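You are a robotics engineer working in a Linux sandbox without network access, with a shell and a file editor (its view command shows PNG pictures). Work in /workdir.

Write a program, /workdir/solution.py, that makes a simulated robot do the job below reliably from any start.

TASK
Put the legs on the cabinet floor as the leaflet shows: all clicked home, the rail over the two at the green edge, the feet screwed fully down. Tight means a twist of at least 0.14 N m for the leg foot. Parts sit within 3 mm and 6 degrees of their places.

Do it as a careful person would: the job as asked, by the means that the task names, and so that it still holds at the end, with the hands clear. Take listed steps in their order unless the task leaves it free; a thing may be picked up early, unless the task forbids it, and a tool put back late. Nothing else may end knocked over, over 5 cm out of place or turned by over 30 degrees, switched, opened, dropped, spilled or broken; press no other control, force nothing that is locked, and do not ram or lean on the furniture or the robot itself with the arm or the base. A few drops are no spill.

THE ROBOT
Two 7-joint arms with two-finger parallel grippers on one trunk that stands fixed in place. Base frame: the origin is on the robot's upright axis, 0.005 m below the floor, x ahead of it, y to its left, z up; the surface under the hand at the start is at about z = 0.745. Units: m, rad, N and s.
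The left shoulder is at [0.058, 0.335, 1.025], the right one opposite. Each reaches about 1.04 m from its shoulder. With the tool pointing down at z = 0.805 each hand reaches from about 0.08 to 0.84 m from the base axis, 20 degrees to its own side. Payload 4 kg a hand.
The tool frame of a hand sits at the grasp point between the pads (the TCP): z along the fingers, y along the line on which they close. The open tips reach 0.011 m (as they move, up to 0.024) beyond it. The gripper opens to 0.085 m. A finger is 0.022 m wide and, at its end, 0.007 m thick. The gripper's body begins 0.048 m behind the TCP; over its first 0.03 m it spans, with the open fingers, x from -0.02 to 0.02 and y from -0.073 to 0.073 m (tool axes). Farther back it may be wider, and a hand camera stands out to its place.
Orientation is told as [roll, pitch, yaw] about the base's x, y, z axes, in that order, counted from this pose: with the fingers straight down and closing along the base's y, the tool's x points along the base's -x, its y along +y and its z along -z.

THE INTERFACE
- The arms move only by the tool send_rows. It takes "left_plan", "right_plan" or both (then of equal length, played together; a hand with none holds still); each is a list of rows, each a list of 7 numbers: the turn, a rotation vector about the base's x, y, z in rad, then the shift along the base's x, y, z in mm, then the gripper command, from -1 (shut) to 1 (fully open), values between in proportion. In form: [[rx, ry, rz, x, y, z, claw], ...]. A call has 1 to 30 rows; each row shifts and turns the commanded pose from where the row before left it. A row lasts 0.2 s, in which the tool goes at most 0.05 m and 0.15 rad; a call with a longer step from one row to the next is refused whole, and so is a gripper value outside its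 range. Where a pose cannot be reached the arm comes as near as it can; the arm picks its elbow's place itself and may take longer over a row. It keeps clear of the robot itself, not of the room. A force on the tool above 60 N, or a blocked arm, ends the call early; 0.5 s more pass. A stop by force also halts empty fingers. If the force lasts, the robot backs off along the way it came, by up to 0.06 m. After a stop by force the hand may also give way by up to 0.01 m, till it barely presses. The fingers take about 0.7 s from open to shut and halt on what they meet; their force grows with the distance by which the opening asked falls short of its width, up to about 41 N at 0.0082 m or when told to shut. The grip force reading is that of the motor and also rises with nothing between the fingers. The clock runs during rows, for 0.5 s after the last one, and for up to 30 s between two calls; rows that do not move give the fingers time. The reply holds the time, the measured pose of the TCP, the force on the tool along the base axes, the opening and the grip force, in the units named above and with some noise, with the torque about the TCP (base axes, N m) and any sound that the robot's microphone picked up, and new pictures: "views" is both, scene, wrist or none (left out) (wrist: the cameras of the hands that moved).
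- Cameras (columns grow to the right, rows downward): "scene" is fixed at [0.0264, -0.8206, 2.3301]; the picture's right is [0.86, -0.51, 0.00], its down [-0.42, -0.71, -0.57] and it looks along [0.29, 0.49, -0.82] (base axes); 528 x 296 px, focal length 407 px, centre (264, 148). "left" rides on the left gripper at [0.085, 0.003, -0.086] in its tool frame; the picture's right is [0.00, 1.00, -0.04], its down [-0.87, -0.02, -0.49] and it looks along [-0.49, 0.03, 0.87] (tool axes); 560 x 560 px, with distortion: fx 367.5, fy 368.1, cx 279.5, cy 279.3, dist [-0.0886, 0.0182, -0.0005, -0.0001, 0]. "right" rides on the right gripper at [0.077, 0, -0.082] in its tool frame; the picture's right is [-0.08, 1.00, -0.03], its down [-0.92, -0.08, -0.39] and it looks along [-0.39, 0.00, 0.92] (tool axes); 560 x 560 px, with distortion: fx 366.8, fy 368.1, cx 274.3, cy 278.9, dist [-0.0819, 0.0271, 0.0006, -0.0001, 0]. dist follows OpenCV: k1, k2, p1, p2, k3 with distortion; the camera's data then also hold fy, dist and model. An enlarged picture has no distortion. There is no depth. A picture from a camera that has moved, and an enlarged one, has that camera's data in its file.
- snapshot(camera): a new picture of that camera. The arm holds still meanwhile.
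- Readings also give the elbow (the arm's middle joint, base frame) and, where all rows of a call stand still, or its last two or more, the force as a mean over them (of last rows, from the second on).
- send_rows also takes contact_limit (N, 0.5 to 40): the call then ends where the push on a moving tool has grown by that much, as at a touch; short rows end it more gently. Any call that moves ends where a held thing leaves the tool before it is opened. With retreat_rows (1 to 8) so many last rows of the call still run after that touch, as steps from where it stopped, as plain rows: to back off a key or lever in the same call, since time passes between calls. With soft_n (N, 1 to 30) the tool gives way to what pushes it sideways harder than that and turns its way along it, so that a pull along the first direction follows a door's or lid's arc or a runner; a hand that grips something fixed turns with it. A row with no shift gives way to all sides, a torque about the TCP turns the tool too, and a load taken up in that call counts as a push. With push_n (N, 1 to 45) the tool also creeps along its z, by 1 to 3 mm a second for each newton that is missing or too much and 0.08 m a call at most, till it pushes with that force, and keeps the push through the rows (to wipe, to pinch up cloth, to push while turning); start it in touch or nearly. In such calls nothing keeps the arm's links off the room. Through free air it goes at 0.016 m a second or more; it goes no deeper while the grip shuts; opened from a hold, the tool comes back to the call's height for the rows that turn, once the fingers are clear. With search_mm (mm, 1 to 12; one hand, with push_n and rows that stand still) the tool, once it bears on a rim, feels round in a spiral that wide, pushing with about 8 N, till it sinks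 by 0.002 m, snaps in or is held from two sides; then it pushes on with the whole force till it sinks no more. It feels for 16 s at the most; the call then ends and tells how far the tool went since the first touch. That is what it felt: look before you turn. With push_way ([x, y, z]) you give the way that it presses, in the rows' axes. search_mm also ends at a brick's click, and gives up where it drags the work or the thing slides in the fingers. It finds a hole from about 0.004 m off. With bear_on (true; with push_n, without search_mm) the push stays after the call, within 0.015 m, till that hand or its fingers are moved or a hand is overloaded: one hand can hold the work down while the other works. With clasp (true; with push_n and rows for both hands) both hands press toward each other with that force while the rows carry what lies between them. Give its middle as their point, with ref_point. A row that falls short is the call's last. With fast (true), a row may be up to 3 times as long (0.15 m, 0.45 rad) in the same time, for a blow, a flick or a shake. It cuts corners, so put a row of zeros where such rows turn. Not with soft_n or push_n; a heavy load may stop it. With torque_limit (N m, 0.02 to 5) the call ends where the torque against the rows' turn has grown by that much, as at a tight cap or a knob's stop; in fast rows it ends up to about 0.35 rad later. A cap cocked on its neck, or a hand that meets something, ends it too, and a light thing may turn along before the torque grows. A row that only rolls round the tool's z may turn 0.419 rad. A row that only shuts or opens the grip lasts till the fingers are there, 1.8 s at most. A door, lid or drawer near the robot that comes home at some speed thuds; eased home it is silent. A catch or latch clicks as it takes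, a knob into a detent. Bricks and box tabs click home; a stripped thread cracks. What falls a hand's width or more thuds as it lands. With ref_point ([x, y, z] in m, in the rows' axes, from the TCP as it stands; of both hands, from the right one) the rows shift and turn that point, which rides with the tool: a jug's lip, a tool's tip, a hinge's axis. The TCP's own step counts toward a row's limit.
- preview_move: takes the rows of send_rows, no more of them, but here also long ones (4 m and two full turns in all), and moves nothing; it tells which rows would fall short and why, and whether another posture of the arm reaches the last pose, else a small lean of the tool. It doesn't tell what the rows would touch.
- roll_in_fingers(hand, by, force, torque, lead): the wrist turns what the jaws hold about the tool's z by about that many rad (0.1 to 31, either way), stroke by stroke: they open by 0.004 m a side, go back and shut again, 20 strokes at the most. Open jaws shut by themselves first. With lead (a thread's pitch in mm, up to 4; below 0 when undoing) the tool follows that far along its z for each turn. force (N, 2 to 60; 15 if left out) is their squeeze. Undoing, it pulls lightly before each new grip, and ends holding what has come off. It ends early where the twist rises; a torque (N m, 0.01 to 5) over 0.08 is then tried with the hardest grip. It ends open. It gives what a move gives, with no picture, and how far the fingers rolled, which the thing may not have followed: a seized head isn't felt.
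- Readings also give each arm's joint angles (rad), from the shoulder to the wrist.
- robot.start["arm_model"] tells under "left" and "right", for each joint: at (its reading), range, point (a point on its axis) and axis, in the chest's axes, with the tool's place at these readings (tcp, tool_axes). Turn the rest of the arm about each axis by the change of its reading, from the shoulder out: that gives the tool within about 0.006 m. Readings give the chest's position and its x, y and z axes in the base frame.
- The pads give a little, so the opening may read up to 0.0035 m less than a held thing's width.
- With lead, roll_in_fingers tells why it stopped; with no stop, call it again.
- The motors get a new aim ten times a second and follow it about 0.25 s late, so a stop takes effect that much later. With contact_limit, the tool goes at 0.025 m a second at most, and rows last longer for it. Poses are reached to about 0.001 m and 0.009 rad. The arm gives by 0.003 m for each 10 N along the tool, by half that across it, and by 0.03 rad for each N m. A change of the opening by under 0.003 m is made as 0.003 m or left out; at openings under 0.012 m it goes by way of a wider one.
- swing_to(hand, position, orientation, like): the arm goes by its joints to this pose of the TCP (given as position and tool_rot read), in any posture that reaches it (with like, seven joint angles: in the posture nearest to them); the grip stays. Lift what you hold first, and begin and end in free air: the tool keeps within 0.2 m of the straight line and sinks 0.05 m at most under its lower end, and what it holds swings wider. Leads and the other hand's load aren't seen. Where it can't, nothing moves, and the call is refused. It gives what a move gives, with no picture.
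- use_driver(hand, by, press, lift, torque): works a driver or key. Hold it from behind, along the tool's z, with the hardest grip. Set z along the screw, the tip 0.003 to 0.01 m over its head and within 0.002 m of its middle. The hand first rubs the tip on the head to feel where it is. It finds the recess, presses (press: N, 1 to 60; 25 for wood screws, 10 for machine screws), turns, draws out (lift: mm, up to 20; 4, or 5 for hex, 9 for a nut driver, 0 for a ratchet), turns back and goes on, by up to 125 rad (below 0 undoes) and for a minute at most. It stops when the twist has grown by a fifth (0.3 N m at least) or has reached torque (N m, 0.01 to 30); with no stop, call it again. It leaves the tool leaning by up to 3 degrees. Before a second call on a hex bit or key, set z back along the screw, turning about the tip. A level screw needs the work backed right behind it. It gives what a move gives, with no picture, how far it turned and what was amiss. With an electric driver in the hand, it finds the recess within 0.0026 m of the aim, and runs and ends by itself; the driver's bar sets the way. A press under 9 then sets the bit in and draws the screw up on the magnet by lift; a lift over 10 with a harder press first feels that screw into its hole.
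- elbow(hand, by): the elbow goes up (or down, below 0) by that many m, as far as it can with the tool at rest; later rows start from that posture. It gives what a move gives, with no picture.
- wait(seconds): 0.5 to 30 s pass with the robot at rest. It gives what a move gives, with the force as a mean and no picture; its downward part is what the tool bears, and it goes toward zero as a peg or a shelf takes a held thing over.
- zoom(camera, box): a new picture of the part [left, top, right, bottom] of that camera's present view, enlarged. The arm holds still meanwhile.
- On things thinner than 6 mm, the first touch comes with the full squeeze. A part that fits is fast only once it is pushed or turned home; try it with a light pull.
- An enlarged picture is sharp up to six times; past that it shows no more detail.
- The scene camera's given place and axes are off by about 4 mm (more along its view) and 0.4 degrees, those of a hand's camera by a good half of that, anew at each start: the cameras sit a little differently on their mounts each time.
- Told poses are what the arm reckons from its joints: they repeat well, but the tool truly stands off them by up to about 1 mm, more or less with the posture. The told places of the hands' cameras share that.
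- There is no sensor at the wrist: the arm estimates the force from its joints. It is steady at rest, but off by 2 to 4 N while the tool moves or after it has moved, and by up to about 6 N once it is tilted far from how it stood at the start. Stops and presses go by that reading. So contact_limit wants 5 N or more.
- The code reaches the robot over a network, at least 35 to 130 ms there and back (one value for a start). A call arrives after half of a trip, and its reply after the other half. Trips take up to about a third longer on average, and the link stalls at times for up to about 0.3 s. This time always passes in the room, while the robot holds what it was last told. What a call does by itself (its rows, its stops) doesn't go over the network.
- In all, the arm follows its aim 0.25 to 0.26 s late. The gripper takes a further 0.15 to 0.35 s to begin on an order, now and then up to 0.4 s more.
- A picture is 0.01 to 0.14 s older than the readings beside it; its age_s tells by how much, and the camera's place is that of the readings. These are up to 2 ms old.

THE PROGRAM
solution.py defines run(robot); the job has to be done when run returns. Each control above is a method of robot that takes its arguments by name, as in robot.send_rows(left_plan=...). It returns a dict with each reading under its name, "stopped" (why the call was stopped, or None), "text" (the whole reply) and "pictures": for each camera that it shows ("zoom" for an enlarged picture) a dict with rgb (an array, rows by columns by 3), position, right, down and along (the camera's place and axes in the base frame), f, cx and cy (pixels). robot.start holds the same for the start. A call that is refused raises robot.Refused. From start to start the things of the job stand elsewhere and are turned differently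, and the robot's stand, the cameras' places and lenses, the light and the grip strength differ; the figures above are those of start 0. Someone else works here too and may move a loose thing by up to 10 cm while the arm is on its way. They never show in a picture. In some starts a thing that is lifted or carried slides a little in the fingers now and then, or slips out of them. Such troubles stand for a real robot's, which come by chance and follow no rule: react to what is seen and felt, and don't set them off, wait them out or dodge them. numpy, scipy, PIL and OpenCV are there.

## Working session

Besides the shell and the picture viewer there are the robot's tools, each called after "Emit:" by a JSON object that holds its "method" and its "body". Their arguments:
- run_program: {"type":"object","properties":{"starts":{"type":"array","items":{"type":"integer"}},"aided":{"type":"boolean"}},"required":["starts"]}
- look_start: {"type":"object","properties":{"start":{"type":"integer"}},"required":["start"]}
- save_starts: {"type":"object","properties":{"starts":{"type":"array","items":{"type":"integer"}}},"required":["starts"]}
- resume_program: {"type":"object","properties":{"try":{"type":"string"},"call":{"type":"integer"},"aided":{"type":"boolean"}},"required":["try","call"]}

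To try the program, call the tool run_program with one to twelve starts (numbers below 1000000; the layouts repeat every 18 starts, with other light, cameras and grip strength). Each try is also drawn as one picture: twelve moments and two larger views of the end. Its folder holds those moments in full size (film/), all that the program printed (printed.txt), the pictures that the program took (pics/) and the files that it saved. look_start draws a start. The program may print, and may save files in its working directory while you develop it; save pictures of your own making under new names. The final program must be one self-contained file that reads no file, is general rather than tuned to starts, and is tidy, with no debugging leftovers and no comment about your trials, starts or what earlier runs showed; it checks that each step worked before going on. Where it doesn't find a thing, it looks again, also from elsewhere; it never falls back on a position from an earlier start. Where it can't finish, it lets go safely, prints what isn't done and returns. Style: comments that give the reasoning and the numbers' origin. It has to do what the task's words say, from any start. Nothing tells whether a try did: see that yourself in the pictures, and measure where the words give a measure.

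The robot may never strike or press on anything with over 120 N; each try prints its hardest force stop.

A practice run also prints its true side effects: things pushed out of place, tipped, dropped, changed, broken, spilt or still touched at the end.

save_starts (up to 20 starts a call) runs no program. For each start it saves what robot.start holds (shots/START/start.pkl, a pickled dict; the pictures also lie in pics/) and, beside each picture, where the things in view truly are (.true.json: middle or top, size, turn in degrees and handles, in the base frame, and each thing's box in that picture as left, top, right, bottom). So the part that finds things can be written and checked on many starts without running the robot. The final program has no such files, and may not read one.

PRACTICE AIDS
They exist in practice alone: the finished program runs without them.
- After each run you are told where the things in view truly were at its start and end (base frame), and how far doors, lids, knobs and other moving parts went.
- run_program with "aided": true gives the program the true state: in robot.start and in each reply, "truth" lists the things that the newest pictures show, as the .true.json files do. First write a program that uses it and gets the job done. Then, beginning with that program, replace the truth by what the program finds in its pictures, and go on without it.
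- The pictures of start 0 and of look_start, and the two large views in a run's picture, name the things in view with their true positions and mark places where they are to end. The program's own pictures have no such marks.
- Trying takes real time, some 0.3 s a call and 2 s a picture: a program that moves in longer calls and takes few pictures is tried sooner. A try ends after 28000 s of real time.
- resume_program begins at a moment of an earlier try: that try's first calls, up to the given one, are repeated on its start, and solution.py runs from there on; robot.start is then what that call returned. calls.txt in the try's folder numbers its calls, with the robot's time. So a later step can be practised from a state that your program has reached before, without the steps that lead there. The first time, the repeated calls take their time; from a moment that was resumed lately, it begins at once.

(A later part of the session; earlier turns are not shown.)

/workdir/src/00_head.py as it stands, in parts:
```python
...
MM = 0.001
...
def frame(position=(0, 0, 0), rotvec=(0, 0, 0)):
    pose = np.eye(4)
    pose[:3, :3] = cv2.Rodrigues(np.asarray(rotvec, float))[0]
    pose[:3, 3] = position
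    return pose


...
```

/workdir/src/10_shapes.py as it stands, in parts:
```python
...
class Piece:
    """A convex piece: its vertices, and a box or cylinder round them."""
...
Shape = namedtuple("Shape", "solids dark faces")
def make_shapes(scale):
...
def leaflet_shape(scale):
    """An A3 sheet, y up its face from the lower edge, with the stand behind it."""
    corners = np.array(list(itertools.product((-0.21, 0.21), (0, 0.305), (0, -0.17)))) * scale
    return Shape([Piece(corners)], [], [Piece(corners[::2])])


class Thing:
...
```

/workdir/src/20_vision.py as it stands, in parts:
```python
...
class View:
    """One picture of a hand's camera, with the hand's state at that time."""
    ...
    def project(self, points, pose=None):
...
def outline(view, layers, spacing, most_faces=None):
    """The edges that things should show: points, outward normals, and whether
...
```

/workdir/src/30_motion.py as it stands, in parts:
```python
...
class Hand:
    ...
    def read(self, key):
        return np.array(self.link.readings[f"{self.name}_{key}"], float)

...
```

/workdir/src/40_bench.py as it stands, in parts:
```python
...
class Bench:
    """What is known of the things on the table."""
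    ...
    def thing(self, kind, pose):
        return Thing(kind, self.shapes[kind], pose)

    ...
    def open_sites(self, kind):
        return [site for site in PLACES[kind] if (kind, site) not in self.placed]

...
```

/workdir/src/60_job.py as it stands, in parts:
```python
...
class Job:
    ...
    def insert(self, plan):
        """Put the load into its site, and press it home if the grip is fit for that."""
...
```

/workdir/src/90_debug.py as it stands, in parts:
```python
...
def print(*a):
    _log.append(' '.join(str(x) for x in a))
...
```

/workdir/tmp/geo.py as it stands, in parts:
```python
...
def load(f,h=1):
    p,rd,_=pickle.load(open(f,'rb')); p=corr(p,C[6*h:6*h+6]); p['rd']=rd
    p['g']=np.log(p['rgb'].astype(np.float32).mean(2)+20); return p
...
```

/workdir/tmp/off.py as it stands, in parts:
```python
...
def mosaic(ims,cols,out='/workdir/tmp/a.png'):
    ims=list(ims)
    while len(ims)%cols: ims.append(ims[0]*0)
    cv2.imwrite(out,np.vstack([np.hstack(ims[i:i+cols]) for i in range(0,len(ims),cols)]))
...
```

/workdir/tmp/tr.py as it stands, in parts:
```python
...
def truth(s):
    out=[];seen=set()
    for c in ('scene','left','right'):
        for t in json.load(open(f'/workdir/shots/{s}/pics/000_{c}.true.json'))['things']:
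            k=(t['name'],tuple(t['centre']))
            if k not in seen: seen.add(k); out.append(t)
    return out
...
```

```bash
cd /workdir && ls runs | tail -8 && for s in 2 3; do echo == $s; grep -v -e '^Not done' -e '^      ' -e patch -e '\]     \[' -e 'placed?' -e leaflet runs/011_start$s/log.txt | cut -c1-220 | head -70; done; ls runs/011_start0 | head -30; cat tmp/off.py
```

```text
010_start6
010_start7
010_start8
010_start9
011_start0
011_start1
011_start2
011_start3
== 2
[32] feel right 0.7673 -0.0002 0.7666 [ 1.4 -0.4 -0.7] -0.1
[41] feel left 0.7679 0.0008 0.7666 [ 2.7 -0.3  2.7] 0.2
[43] panel [ 0.5665 -0.1224  0.7676] 86.5 0.9847 [array([-0.9951, -1.3664, -2.8499]), array([-1.1711,  0.2325,  0.5884])]
[69] rail 0.9623
PARTS h[0.597 0.298 0.766]T0 h[0.487 0.304 0.765]T0 h[0.546 0.194 0.766]T0 h[ 0.504 -0.646  0.764]T0 l[0.727 0.205 0.769]T86 l[ 0.787 -0.471  0.769]T86 l[0.837 0.127 0.768]T86 l[ 0.728 -0.374  0.769]T86 r[ 0.54  -0.533  
[69] PLAN 132.1 right holder [0.5462 0.1941 0.766 ] slant 7.5 to (125, 90) cost -16.7
[71] look again holder 0.8915 0.8395 [ 0.4882 -1.2944  0.    ] 0.1293
[73] grasp None [ 0.107  -0.3054 -0.6846]
[74] gap 0.042 0.0427 [ 0.7 -2.1 -0.3]
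[76] in hand holder 0.8562 [-0.3199  0.2457 -0.2375] [-0.0474 -0.8811  0.013 ]
[76] track panel [ 0.3593 -0.0753] -0.1526 0.9588
[78] lower True 9.7 [1.0429 0.7173] [1.9 0.  0. ] []
[79] press None [ 0.6484 -0.25    0.8061] [-8.1 -2.6 33.6] []
[80] press None [ 0.6489 -0.2499  0.8049] [-13.1  -2.9  44.1] []
Looking again, because the right arm fell short.
[134] track panel [-0.1 -3.8] 0.1405 0.8612
[134] rail 0.9673
PARTS h[0.596 0.298 0.765]T0 h[0.486 0.304 0.764]T0 h[ 0.632 -0.035  0.784]T0 h[ 0.505 -0.646  0.764]T0 l[ 0.788 -0.47   0.768]T86 l[0.727 0.205 0.768]T86 l[0.837 0.128 0.768]T86 l[ 0.728 -0.373  0.768]T86 r[ 0.54  -0.53
[134] PLAN 249.5 right holder [ 0.6317 -0.0353  0.7845] slant 0.0 to (125, 90) cost -16.8
[136] look again holder 0.7711 0.6456 [2.8 0.7 0. ] 0.023
[138] grasp None [-0.2038 -0.1331 -0.6827]
[139] gap 0.042 0.0427 [ 0.6 -2.6  3. ]
[141] in hand holder 0.9396 [-3.3  0.3 -0.1] [-0.1372 -0.9344  0.2384]
[141] track panel [-0.3762 -0.5767] -0.0129 0.9744
[143] lower True 6.1 [-0.1046  0.5677] [1.2 0.6 0.4] []
[144] press None [ 0.6501 -0.2507  0.7968] [-9.3 -0.4 28.7] ['snap']
[149] track panel [-0.0965  0.028 ] 0.0665 1.0
[149] height holder (125, 90) 0.8908 -0.1673
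[149] PLAN 288.9 right holder [ 0.5053 -0.6456  0.7638] slant -7.5 to (125, -90) cost -14.4
[151] look again holder 0.9322 0.5931 [0.8191 0.4468 0.    ] 0.1573
[153] grasp None [0.1166 0.0891 0.4948]
[154] gap 0.042 0.0427 [ 1.2 -0.9  0.8]
[156] in hand holder 0.7792 [-1.7  0.5 -0.4] [ 0.  -6.6  1. ]
[156] track panel [-0.0152  0.1954] 0.0295 0.9868
[158] lower True 10.6 [ 0.5292 -0.225 ] [ 0.9 -1.5 -1.1] []
[159] press None [ 0.475  -0.2419  0.8052] [-4.2 -4.8 39. ] []
[160] press None [ 0.4751 -0.2421  0.8032] [-6.4 -4.9 46.2] []
Looking again, because the right arm fell short.
[214] track panel [0.6 4.5] -0.0642 0.8417
[214] rail 0.969
PARTS h[0.597 0.298 0.766]T0 h[0.487 0.304 0.765]T0 h[ 0.633 -0.034  0.784]T0 l[ 0.787 -0.47   0.768]T86 l[0.727 0.204 0.77 ]T86 l[0.837 0.128 0.768]T86 l[ 0.728 -0.373  0.768]T86 r[ 0.54  -0.533  0.759]T0 f[ 0.44  -0.41
[214] PLAN 390.5 right holder [ 0.6332 -0.0339  0.7843] slant -7.5 to (125, -90) cost -14.4
[216] look again holder 0.8355 0.5259 [2.3 4.9 0. ] 0.3589
[216] PLAN 408.2 right holder [ 0.6355 -0.029   0.7843] slant -7.5 to (125, -90) cost -14.4
[218] look again holder 0.8234 0.4848 [ 0.8226 -0.3682  0.    ] -0.199
[220] grasp None [ 0.8128 -0.6378  0.7354]
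[221] gap 0.0432 0.0427 [ 0.9 -0.3  1.6]
[223] in hand holder 0.4258 [-2.4  0.1  1.6] [ 0.1  3.7 -0.7]
[223] track panel [ 0.9028 -0.7489] -0.1805 0.9175
[225] lower True 8.4 [0.161  0.0381] [ 0.1 -0.8  0.4] []
[226] press None [ 0.4779 -0.2417  0.8045] [-6.3 -2.4 39.3] []
[227] press None [ 0.478  -0.2416  0.8044] [-7.6 -2.6 45.9] []
Looking again, because the right arm fell short.
== 3
[32] feel right 0.7661 0.0004 0.7659 [ 0.9  0.3 -0.5] -1.8
[41] feel left 0.7659 0.0002 0.7659 [-1.4 -2.5  1.1] 0.5
[43] panel [0.583  0.0859 0.766 ] 92.0 1.0329 [array([ 0.093 , -1.0788,  1.7465]), array([-0.8856, -0.7332, -0.6772])]
[69] rail 0.9446
PARTS h[0.638 0.355 0.763]T0 h[ 0.669 -0.192  0.763]T0 h[ 0.841 -0.295  0.762]T0 h[ 0.441 -0.236  0.762]T0 l[0.695 0.457 0.767]T85 l[ 0.688 -0.285  0.767]T85 l[0.725 0.347 0.768]T86 l[ 0.843 -0.166  0.766]T86 r[ 0.587 -0
[69] PLAN 122.7 left holder [0.6378 0.3549 0.7631] slant 0.0 to (-125, 90) cost -16.7
[73] look again holder 0.9997 0.8745 [-0.6351 -0.2243  0.    ] -0.145
[75] grasp None [ 0.0774 -0.9842 -0.6305]
[76] gap 0.0451 0.0448 [ 0.4 -1.4  4.3]
[78] in hand holder 0.9068 [-0.5306  0.6026 -1.4536] [-0.296  -0.6972  0.1438]
[78] track panel [ 0.2532 -0.0886] 0.0143 0.9865
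[80] lower True 5.5 [-0.3815 -0.0241] [ 0.2 -0.1 -0.2] []
[81] press None [0.6718 0.2175 0.7938] [-13.8   4.7  25.8] ['snap']
[86] track panel [-0.0929 -0.1245] -0.0519 1.0
[86] height holder (-125, 90) 0.8903 0.4744
[86] PLAN 161.4 left holder [ 0.4411 -0.2361  0.7624] slant 7.5 to (125, 90) cost -14.9
[88] look again holder 0.9965 0.8071 [-0.7039  0.0644  0.    ] -0.2071
[90] grasp None [ 0.132   0.2399 -0.6364]
[91] gap 0.0456 0.0448 [-1.1 -1.2  0.8]
[93] in hand holder 0.8951 [ 0.7 -0.2 -1.9] [ 0.1178 -0.6819 -0.2749]
[93] track panel [-0.2851 -0.2074] 0.0577 1.0
[95] lower True 7.6 [-0.5179  0.2133] [ 2.1  1.  -0.8] []
[96] press None [ 0.6792 -0.0393  0.7983] [-10.3   4.6  24.5] []
[97] press None [ 0.6787 -0.0388  0.7937] [-16.5  10.1  41.8] ['snap']
[102] track panel [ 0.1859 -0.2783] 0.0042 1.0
[102] height holder (125, 90) 0.8857 0.6153
[102] PLAN 185.4 right holder [ 0.6688 -0.1924  0.7631] slant 0.0 to (-125, -90) cost -14.2
[106] look again holder 0.9776 0.7928 [ 0.1873 -0.3289  0.    ] -0.1827
[108] grasp None [-0.1822 -0.3662 -0.0935]
[109] gap 0.0 0.0448 [ 0.3  0.9 -1. ]
Looking again, because the fingers missed the holder.
[160] track panel [3.9 0.8] -0.05 0.8889
[160] rail 0.9547
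PARTS h[ 0.744 -0.205  0.764]T0 h[ 0.841 -0.295  0.762]T0 l[0.696 0.456 0.768]T85 l[0.725 0.347 0.768]T86 l[ 0.688 -0.285  0.767]T86 l[ 0.844 -0.166  0.766]T86 r[ 0.587 -0.459  0.756]T0 f[0.537 0.369 0.764]T0 f[ 0.56  -0
[160] PLAN 267.7 right holder [ 0.7436 -0.2048  0.7636] slant 0.0 to (-125, -90) cost -14.2
[162] look again holder 0.9654 0.75 [-0.1901  0.1349  0.    ] -0.0924
[164] grasp None [-0.389   0.3972 -0.4451]
[165] gap 0.0451 0.0448 [ 1.8  0.9 -1. ]
[167] in hand holder 0.8797 [-0.0449 -0.6558 -0.1292] [ 0.0156 -1.0762  0.1169]
[167] track panel [-0.1  1.6] -0.0645 0.8507
[169] lower True 9.0 [0.3528 0.5462] [ 0.7  0.6 -0.2] []
[170] press None [0.4878 0.2167 0.8029] [-3.4 -4.4 26.5] []
[171] press None [0.4879 0.2167 0.8028] [ -8.1 -11.4  44.6] []
Looking again, because the right arm fell short.
[225] track panel [ 3.7 -1.5] 0.157 0.8719
[225] rail 0.9778
PARTS h[ 0.841 -0.295  0.762]T0 h[ 0.527 -0.035  0.782]T0 l[ 0.843 -0.166  0.766]T85 l[0.696 0.456 0.768]T86 l[0.725 0.347 0.769]T85 l[ 0.688 -0.285  0.767]T85 r[ 0.587 -0.459  0.756]T2 f[0.538 0.369 0.764]T0 f[ 0.56  -0
[225] PLAN 381.3 right holder [ 0.5267 -0.0351  0.7824] slant 0.0 to (-125, -90) cost -14.1
[227] look again holder 0.8177 0.7782 [ 0.1614 -0.2744  0.    ] -0.0505
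[229] grasp None [ 0.1754 -0.6307  0.0509]
[230] gap 0.044 0.0448 [1.8 1.2 0.6]
[232] in hand holder 0.8355 [ 0.0055  0.2179 -1.2463] [-0.1181 -0.4665 -0.1364]
[232] track panel [-0.2545  1.0988] -0.0265 0.8828
[234] lower True 9.6 [-0.2982  0.5174] [ 1.6  0.3 -0.5] []
[235] press None [0.4861 0.2149 0.803 ] [-4.2 -8.6 30.1] []
[236] press None [0.487  0.2162 0.8024] [ -6.7 -10.4  43.2] []
Looking again, because the right arm fell short.
calls.txt
d001_survey.pkl
d002_again.pkl
d003_survey.pkl
d004_again.pkl
d005_load.pkl
d006_site.pkl
d007_height.pkl
d008_again.pkl
d009_load.pkl
d010_site.pkl
d011_survey.pkl
d012_again.pkl
d013_load.pkl
d014_site.pkl
film
film.png
log.txt
pics
printed.txt
solution.py
import glob,pickle,sys,time
for f in sorted(glob.glob('/workdir/src/[0-8]*.py')): exec(compile(open(f).read(),f,'exec'))
np.set_printoptions(suppress=True,precision=3,linewidth=200)
def data(s):
    return pickle.load(open(sorted(glob.glob(f'/workdir/runs/*_start{s}/data.pkl'))[-1],'rb'))
def mosaic(ims,cols,out='/workdir/tmp/a.png'):
    ims=list(ims)
    while len(ims)%cols: ims.append(ims[0]*0)
    cv2.imwrite(out,np.vstack([np.hstack(ims[i:i+cols]) for i in range(0,len(ims),cols)]))
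def setup(s):
    d=data(s); p,sc,C=pickle.load(open(f'/workdir/tmp/cal{s}.pkl','rb'))
    if p[0,1]<0: p=p@spin(np.pi)
    return d,p,sc,[View(*a,C[a[1]]) for a in d['cal']],[View(*a,C[a[1]]) for a in d['sur']]
VERB=False
def note(*a):
    if VERB: print(*[np.round(x,3) if isinstance(x,(float,np.ndarray,np.floating)) else x for x in a])
NAMES={'knock-in leg holder':'holder','cabinet leg':'leg','leg foot':'foot','plinth rail':'rail'}
def compare(loose,truth):
    out=[]; T=[t for t in truth if t['name'] in NAMES]; used=set()
    for t in T:
        k=NAMES[t['name']]; c=[x for x in loose if x.kind==k]
        if not c: out.append(f'MISSING {k} {t["centre"]}'); continue
        x=min(c,key=lambda x:norm(x.middle()-t['centre'])); e=(x.middle()-t['centre'])*1000
        if norm(e)>15: out.append(f'MISSING {k} {t["centre"]}'); continue
        if id(x) in used: continue
        used.add(id(x)); dy=''
        if k in('holder','rail'): dy='|%.0f'%((np.degrees(np.arctan2(x.pose[1,0],x.pose[0,0]))-t['yaw']+90)%180-90)
        if abs(x.tilt()/DEG-t['tilt'])>2: dy+='|T%.0f'%(x.tilt()/DEG-t['tilt'])
        out.append('%s(%.0f,%.0f,%.0f%s)'%(k[0],*e,dy))
    out+=[f'EXTRA {x.kind} {x.middle()}' for x in loose if id(x) not in used]
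    return ' '.join(out).replace('-0,','0,').replace('-0)','0)').replace('-0|','0|')
def draw(v,things,centre=None,half=60,size=300,tone=None):
    c=v.project(things[0].middle() if centre is None else centre); k=size/(2*half)
    M=np.array([[k,0,size/2-k*c[0]],[0,k,size/2-k*c[1]]])
    src=v.rgb[:,:,::-1] if tone is None else np.dstack([v.tones[tone][...,0]]*2+[255-v.tones[tone][...,1]])
    im=cv2.warpAffine(np.ascontiguousarray(src),M,(size,size),flags=cv2.INTER_CUBIC)
    for t in things:
        P,N,D=outline(v,[[t]],0.003)
        if len(P):
          for a,b,d in zip(v.project(P)@M[:,:2].T+M[:,2],v.project(P+N*0.002)@M[:,:2].T+M[:,2],D):
            if abs(a).max()<1e4: cv2.circle(im,tuple((a*16).astype(int)),12,(0,0,255) if d else (0,255,0),-1,cv2.LINE_AA,4)
    return im
```

```bash
cd /workdir && cat tmp/tr.py | head -20; python3 -c "
import json;d=json.load(open('shots/3/pics/000_scene.true.json'));print(type(d));
x=d if isinstance(d,list) else d[list(d)[0]]
for t in x[:5]:print(t)"; sed -n 165,172p runs/011_start3/calls.txt | cut -c1-400; ls runs/011_start3/film
```

```text
import json,pickle,sys
def truth(s):
    out=[];seen=set()
    for c in ('scene','left','right'):
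        for t in json.load(open(f'/workdir/shots/{s}/pics/000_{c}.true.json'))['things']:
            k=(t['name'],tuple(t['centre']))
            if k not in seen: seen.add(k); out.append(t)
    return out
if __name__=='__main__':
  for s in map(int,sys.argv[1:]):
    T=truth(s); d=pickle.load(open(f'shots/{s}/start.pkl','rb'))
    print('==',s,len(T),d['left_position'],d['right_position'],d['chest position'][2])
    for n in ['cabinet floor panel','leaflet','plinth rail','knock-in leg holder','cabinet leg','leg foot']:
        L=[t for t in T if t['name']==n]
        if L: print('  ',n[-6:],L[0]['size'],L[0]['foot_top_z'],' '.join('(%.2f,%.2f|%d,%d)'%(t['centre'][0],t['centre'][1],t['yaw'],t['tilt']) for t in L))
    o=[t['name'] for t in T if t['name'] not in ['cabinet floor panel','leaflet','plinth rail','knock-in leg holder','cabinet leg','leg foot']]
    if o: print(o)
<class 'dict'>
165 294.0 s send_rows
166 298.1 s send_rows
167 298.1 s snapshot
168 299.4 s send_rows
169 300.7 s send_rows
170 302.0 s send_rows
171 303.4 s send_rows
172 304.1 s send_rows
00_0s.png
01_24s.png
02_50s.png
03_72s.png
04_100s.png
05_120s.png
06_165s.png
07_195s.png
08_246s.png
09_303s.png
10_378s.png
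11_431s.pngTraceback (most recent call last):
  File "<string>", line 4, in <module>
    for t in x[:5]:print(t)
             ~^^^^
TypeError: 'float' object is not subscriptable
```

```bash
cd /workdir && cat >> tmp/off.py <<'EOF'
def note_picture(*a): pass
def note_views(*a): pass
def note_parts(*a): pass
def unpack(d):
    v=View.__new__(View); v.__dict__.update(d); v.rgb=cv2.imdecode(d['rgb'],-1); v.clear=cv2.imdecode(d['clear'],-1); v.tones={}; return v
def mkbench(d):
    b=Bench.__new__(Bench); b.__dict__.update(d); b.shapes=make_shapes(b.scale); b.panel=b.thing('panel',d['panel'])
    b.loose=[b.thing(*x) for x in d['loose']]; b.leaflet=[Thing('leaflet',leaflet_shape(s),p) for s,p in d['leaflet']]
    b.mat=[Thing('mat',Shape([Piece(v)],[],[]),np.eye(4)) for v in d['mat']]; return b
def load(run,n):
    f=glob.glob(f'/workdir/runs/{run}/d{n:03d}_*.pkl')[0]; d=pickle.load(open(f,'rb'))
    if isinstance(d[0],list): return [unpack(v) for v in d[0]],mkbench(d[1])
    b=mkbench(d[2]); return unpack(d[0]),[b.thing(*x) for x in d[1]],b
def holes_of(b): return [b.thing("holes", b.panel.pose @ frame(np.append(site, 0) * b.scale * MM)) for site in b.open_sites("holder")]
def full(v,things,size=560,box=None):
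    box=box or (0,0,560); k=size/box[2]; M=np.array([[k,0,-k*box[0]],[0,k,-k*box[1]]],float)
    im=cv2.warpAffine(np.ascontiguousarray(v.rgb[:,:,::-1]),M,(size,size),flags=cv2.INTER_CUBIC)
    for t in things:
        P,N,D=outline(v,[[t]],0.002)
        if len(P):
          for a,d in zip(v.project(P)@M[:,:2].T+M[:,2],D):
            if abs(a).max()<1e4: cv2.circle(im,tuple((a*16).astype(int)),12,(0,0,255) if d else (0,255,0),-1,cv2.LINE_AA,4)
    return im
EOF
cat > tmp/show.py <<'EOF'
exec(open('/workdir/tmp/off.py').read())
ims=[]
for a in sys.argv[1:]:
    r,ns=a.split(':')
    for n in ns.split(','):
        v,T,b=load(r,int(n)); ims.append(full(v,T+holes_of(b),500))
mosaic(ims,min(len(ims),3))
EOF
grep pic runs/011_start2/log.txt | tr -d ' ' | tr '\n' ' '; echo; grep pic runs/011_start3/log.txt | tr -d ' ' | tr '\n' ' '
```

```text
pic002_again pic003_load pic004_site pic006_again pic007_load pic008_site pic009_height pic010_again pic011_load pic012_site pic014_again pic015_again pic016_load pic017_site 
pic002_again pic003_load pic004_site pic005_height pic006_again pic007_load pic008_site pic009_height pic010_again pic012_again pic013_load pic014_site pic016_again pic017_load pic018_site 
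```

```bash
cd /workdir && python3 tmp/show.py 011_start2:3,11,16 011_start3:3,13,17; python3 -c "
import json;d=json.load(open('shots/3/pics/000_scene.true.json'))
for t in d['things'][:4]:print(t)"
```

```text
{'name': 'plinth rail', 'centre': [0.587, -0.459, 0.757], 'size': [0.331, 0.054, 0.022], 'yaw': 179.0, 'tilt': 0, 'foot_top_z': [0.746, 0.768], 'box': [278, 192, 341, 219]}
{'name': 'knock-in leg holder', 'centre': [0.841, -0.295, 0.764], 'size': [0.072, 0.058, 0.035], 'yaw': 68.0, 'tilt': 0, 'foot_top_z': [0.746, 0.782], 'box': [328, 165, 341, 176]}
{'name': 'knock-in leg holder', 'centre': [0.442, -0.237, 0.764], 'size': [0.072, 0.058, 0.035], 'yaw': 88.0, 'tilt': 0, 'foot_top_z': [0.746, 0.782], 'box': [257, 179, 272, 191]}
{'name': 'knock-in leg holder', 'centre': [0.639, 0.355, 0.764], 'size': [0.072, 0.058, 0.035], 'yaw': -77.0, 'tilt': 0, 'foot_top_z': [0.746, 0.782], 'box': [246, 116, 259, 126]}
```

View /workdir/tmp/a.png

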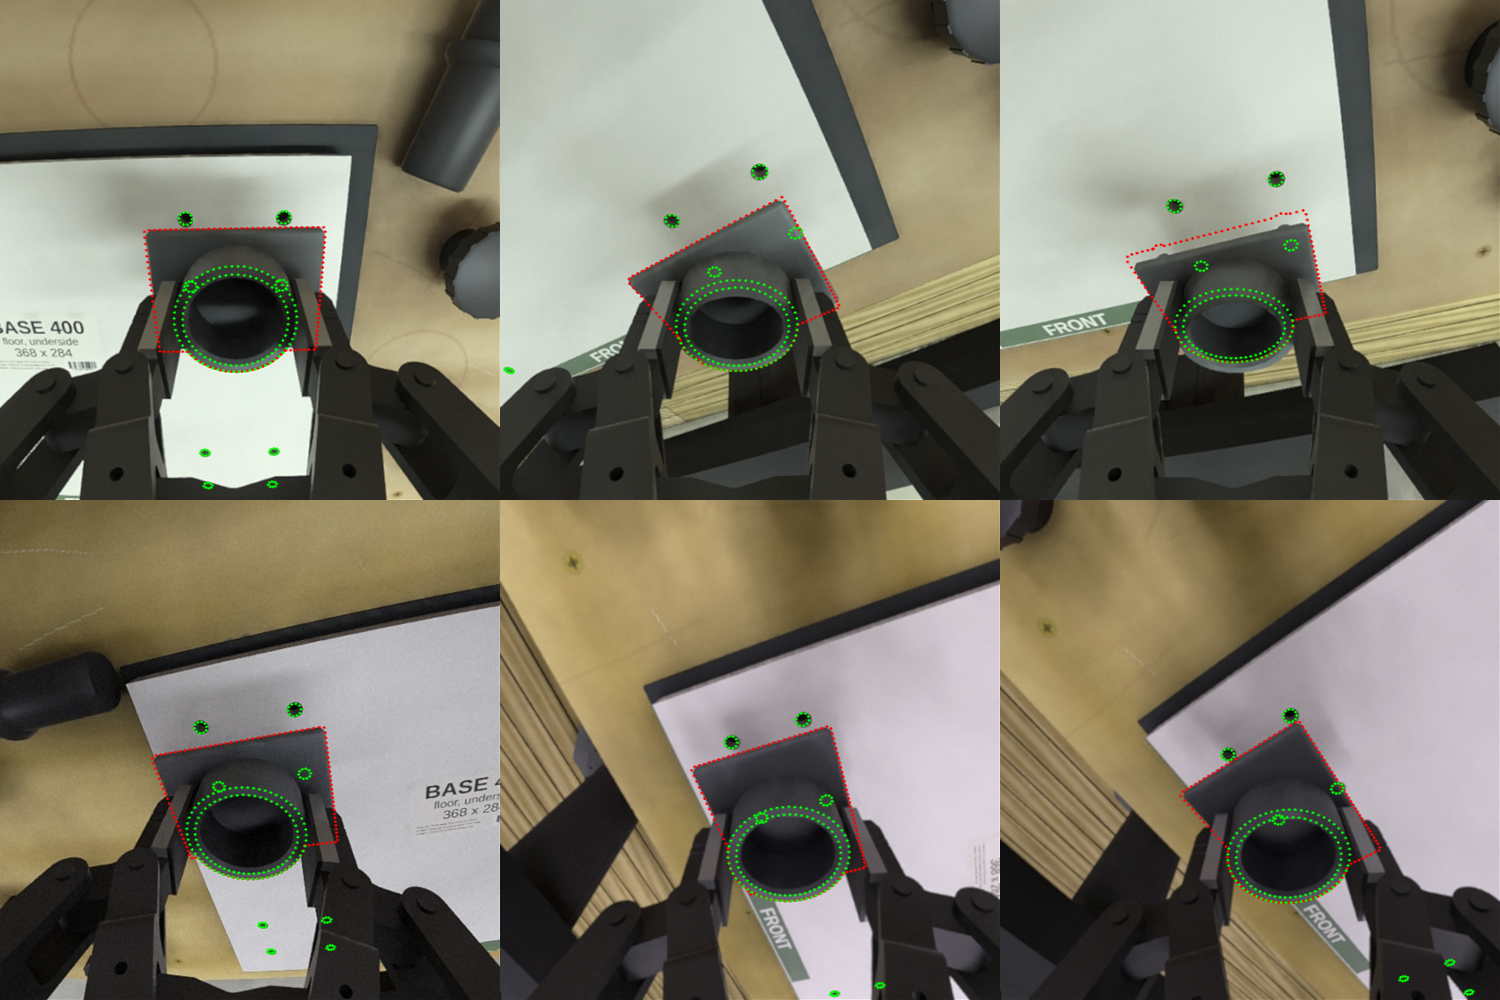

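```bash
cd /workdir && python3 tmp/show.py 011_start2:6,14,10
```

```text
(no output)
```

View /workdir/tmp/a.png

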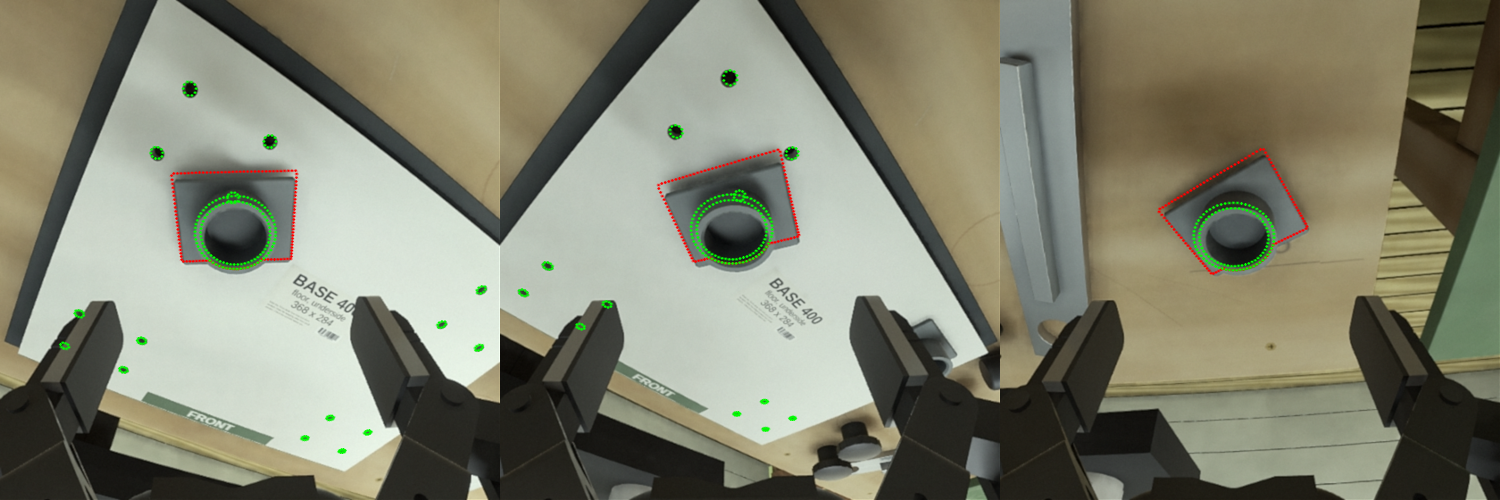

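```bash
cd /workdir && cat > tmp/sc.py <<'EOF'
import sys,glob,re
sys.path.insert(0,'/workdir/tmp')
from tr import truth
for s in range(4):
    T=truth(s); p=[t for t in T if 'panel' in t['name']][0]; r=[t for t in T if 'rail' in t['name']][0]
    l=[x for x in open(f'/workdir/runs/011_start{s}/log.txt') if '] panel' in x][0]
    print(s,p['centre'],p['foot_top_z'],p['yaw'],round(p['size'][0]/.368,4),round(p['size'][1]/.284,4),round(r['size'][0]/.32,4),r['foot_top_z'],l.strip())
EOF
python3 tmp/sc.py; grep -v -e '^Not done' -e '^      ' -e patch -e '\]     \[' -e 'placed?' -e leaflet runs/011_start0/log.txt | cut -c1-420 | tail -22; tail -12 runs/011_start0/calls.txt
```

```text
0 [0.551, 0.15, 0.755] [0.748, 0.763] -86.0 0.981 0.9789 0.9812 [0.745, 0.765] [43] panel [0.5512 0.1499 0.7637] 94.5 0.9802 [array([-1.2348,  0.9331, -1.4623]), array([3.4248, 1.7441, 4.7825])]
1 [0.557, 0.034, 0.75] [0.741, 0.758] -92.0 1.0598 1.0599 1.0594 [0.738, 0.76] [43] panel [0.5579 0.0342 0.7579] 88.0 1.0513 [array([ 2.0679,  2.8155, -5.1517]), array([ 1.4838, -0.4193, -0.0658])]
2 [0.566, -0.122, 0.759] [0.751, 0.767] -93.0 0.9864 0.9859 0.9844 [0.748, 0.769] [43] panel [ 0.5665 -0.1224  0.7676] 86.5 0.9847 [array([-0.9951, -1.3664, -2.8499]), array([-1.1711,  0.2325,  0.5884])]
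3 [0.584, 0.086, 0.758] [0.749, 0.766] -88.0 1.0326 1.0352 1.0344 [0.746, 0.768] [43] panel [0.583  0.0859 0.766 ] 92.0 1.0329 [array([ 0.093 , -1.0788,  1.7465]), array([-0.8856, -0.7332, -0.6772])]
[141] look again holder 0.9943 0.8991 [-0.6149  0.1998  0.    ] -0.4727
[143] grasp None [ 0.2478  0.8271 -0.0449]
[144] gap 0.0416 0.0425 [-0.7 -1.8  0.1]
[146] in hand holder 0.8733 [-0.3585 -0.6136 -0.3216] [ 0.0801 -1.3027 -0.4093]
[146] track panel [1.1219 0.1497] 0.0141 0.9259
[148] lower True 8.6 [-0.491   0.3814] [-0.8 -0.8  0.1] []
[149] press None [0.4572 0.2663 0.7998] [-8.9  2.3 38.5] []
[150] press None [0.4576 0.2657 0.8001] [-9.8  0.7 44.6] []
Looking again, because the left arm fell short.
[204] track panel [ 2.9 -4.3] -0.0388 0.9135
[204] rail 0.9557
PARTS h[ 0.594 -0.097  0.759]T0 h[ 0.452 -0.17   0.761]T0 h[0.499 0.056 0.78 ]T0 l[0.592 0.466 0.765]T86 l[0.746 0.481 0.766]T86 l[ 0.834 -0.13   0.764]T86 l[ 0.713 -0.068  0.796]T0 r[ 0.587 -0.361  0.755]T0 f[ 0.56  -0.203  0.761]T0 f[ 0.719 -0.198  0.761]T0 f[0.404 0.563 0.762]T0 f[0.365 0.441 0.762]T0 placed set()
[204] PLAN 349.9 left holder [0.4989 0.0558 0.7802] slant -7.5 to (-125, -90) cost -14.7
[208] look again holder 0.9801 0.885 [-0.5868 -0.3795  0.    ] 0.1207
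[210] grasp None [-0.0597  0.1557 -0.2323]
[211] gap 0.0433 0.0425 [-1.  -0.7  1.8]
[213] in hand holder 0.9156 [-0.2888 -0.1832 -0.1103] [-0.0898 -0.3537  0.4577]
[213] track panel [1.0754 0.4145] 0.0554 0.9072
[215] lower True 5.7 [-0.515 -0.24 ] [-1.3 -1.6 -3.2] []
[216] press None [0.4573 0.2648 0.7924] [-7.9  0.7 30.5] []
[217] press None [0.457  0.2647 0.7919] [-11.9   1.1  44. ] []
Looking again, because the left arm fell short.
214 380.7 s send_rows
215 382.0 s send_rows
216 383.4 s send_rows
217 384.7 s send_rows
218 385.6 s send_rows
219 388.6 s send_rows
220 390.6 s send_rows
221 392.5 s send_rows
222 393.7 s send_rows
223 395.0 s send_rows
224 398.5 s send_rows
225 399.3 s swing_to
```

View /workdir/runs/011_start0/film.png

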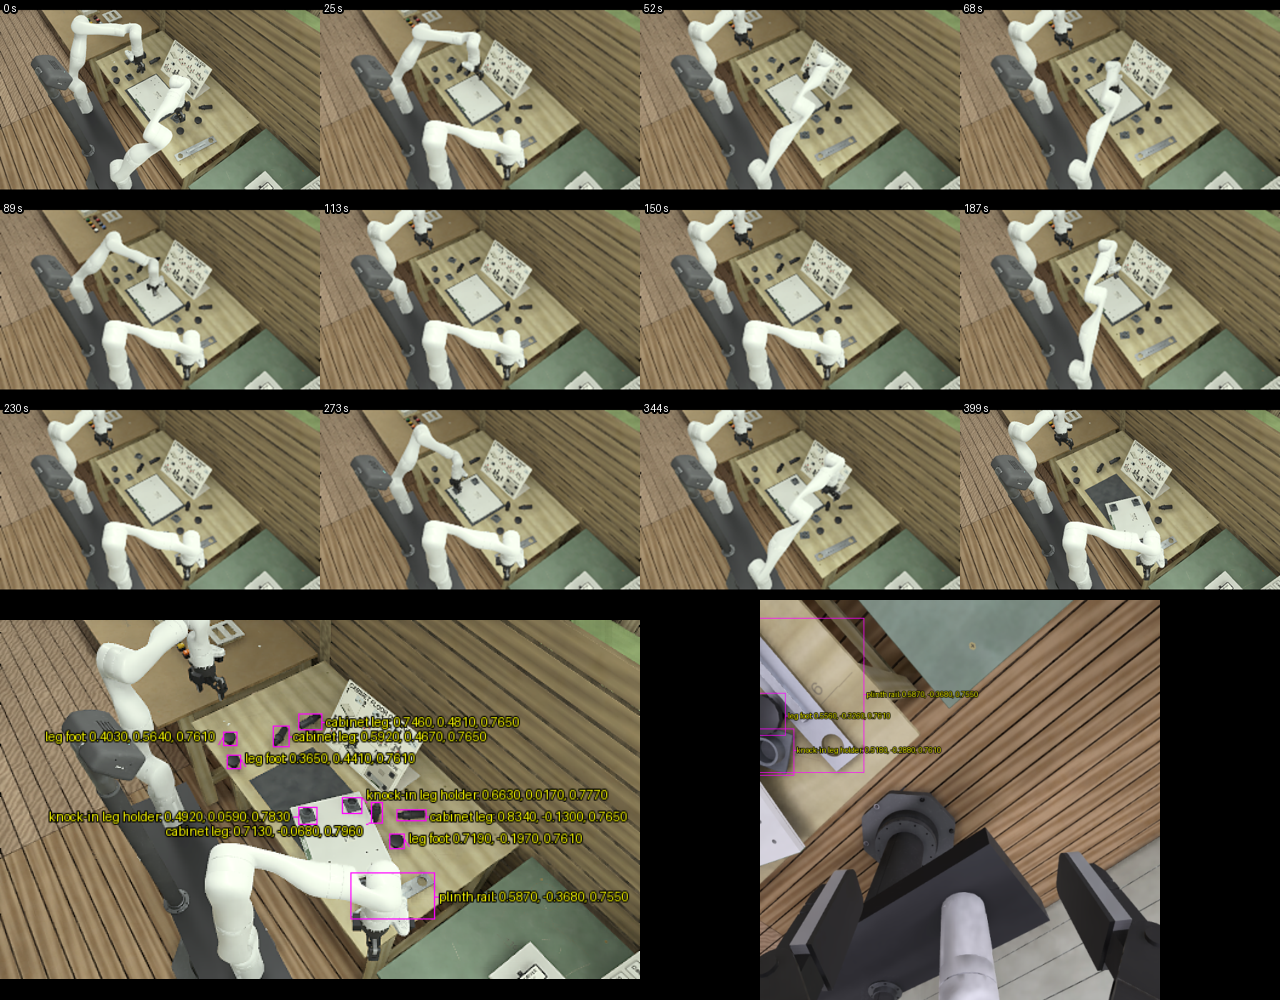

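```bash
cd /workdir && grep -v -e '^Not done' -e patch -e '\]     \[' -e 'placed?' -e leaflet -e PARTS runs/011_start1/log.txt | grep -A12 'leg \[' | cut -c1-200 | head -30
```

```text
[270] PLAN 493.1 right leg [ 0.663  -0.2979  0.7899] slant 15.0 to (-125, 90) cost -15.8
[274] look again leg 1.0 0.9744 [ 0.2678 -0.1087  0.    ] 0.0579
      pic 026_again
[276] grasp None [ 0.8086 -0.4198  0.3686]
[277] gap 0.0348 0.0347 [-2.  -0.4  0.8]
[279] in hand leg 0.8 [-3.7  0.2  3.7] [-0.5  6.5 -0.1]
      pic 027_load
      pic 028_site
[279] track panel [0.3 2.1] 0.0349 0.9703
[281] lower True 12.7 [-4.2 -2.5] [-1.2 -0.6  0.7] []
[284] FINISH 521.8 left leg (-125, 90)
[288] track panel [0.1254 0.4326] 0.0132 0.868
[288] height leg (-125, 90) 0.191 -0.3432
```

```bash
cd /workdir && python3 tmp/show.py 011_start1:26,27,29
```

```text
(no output)
```

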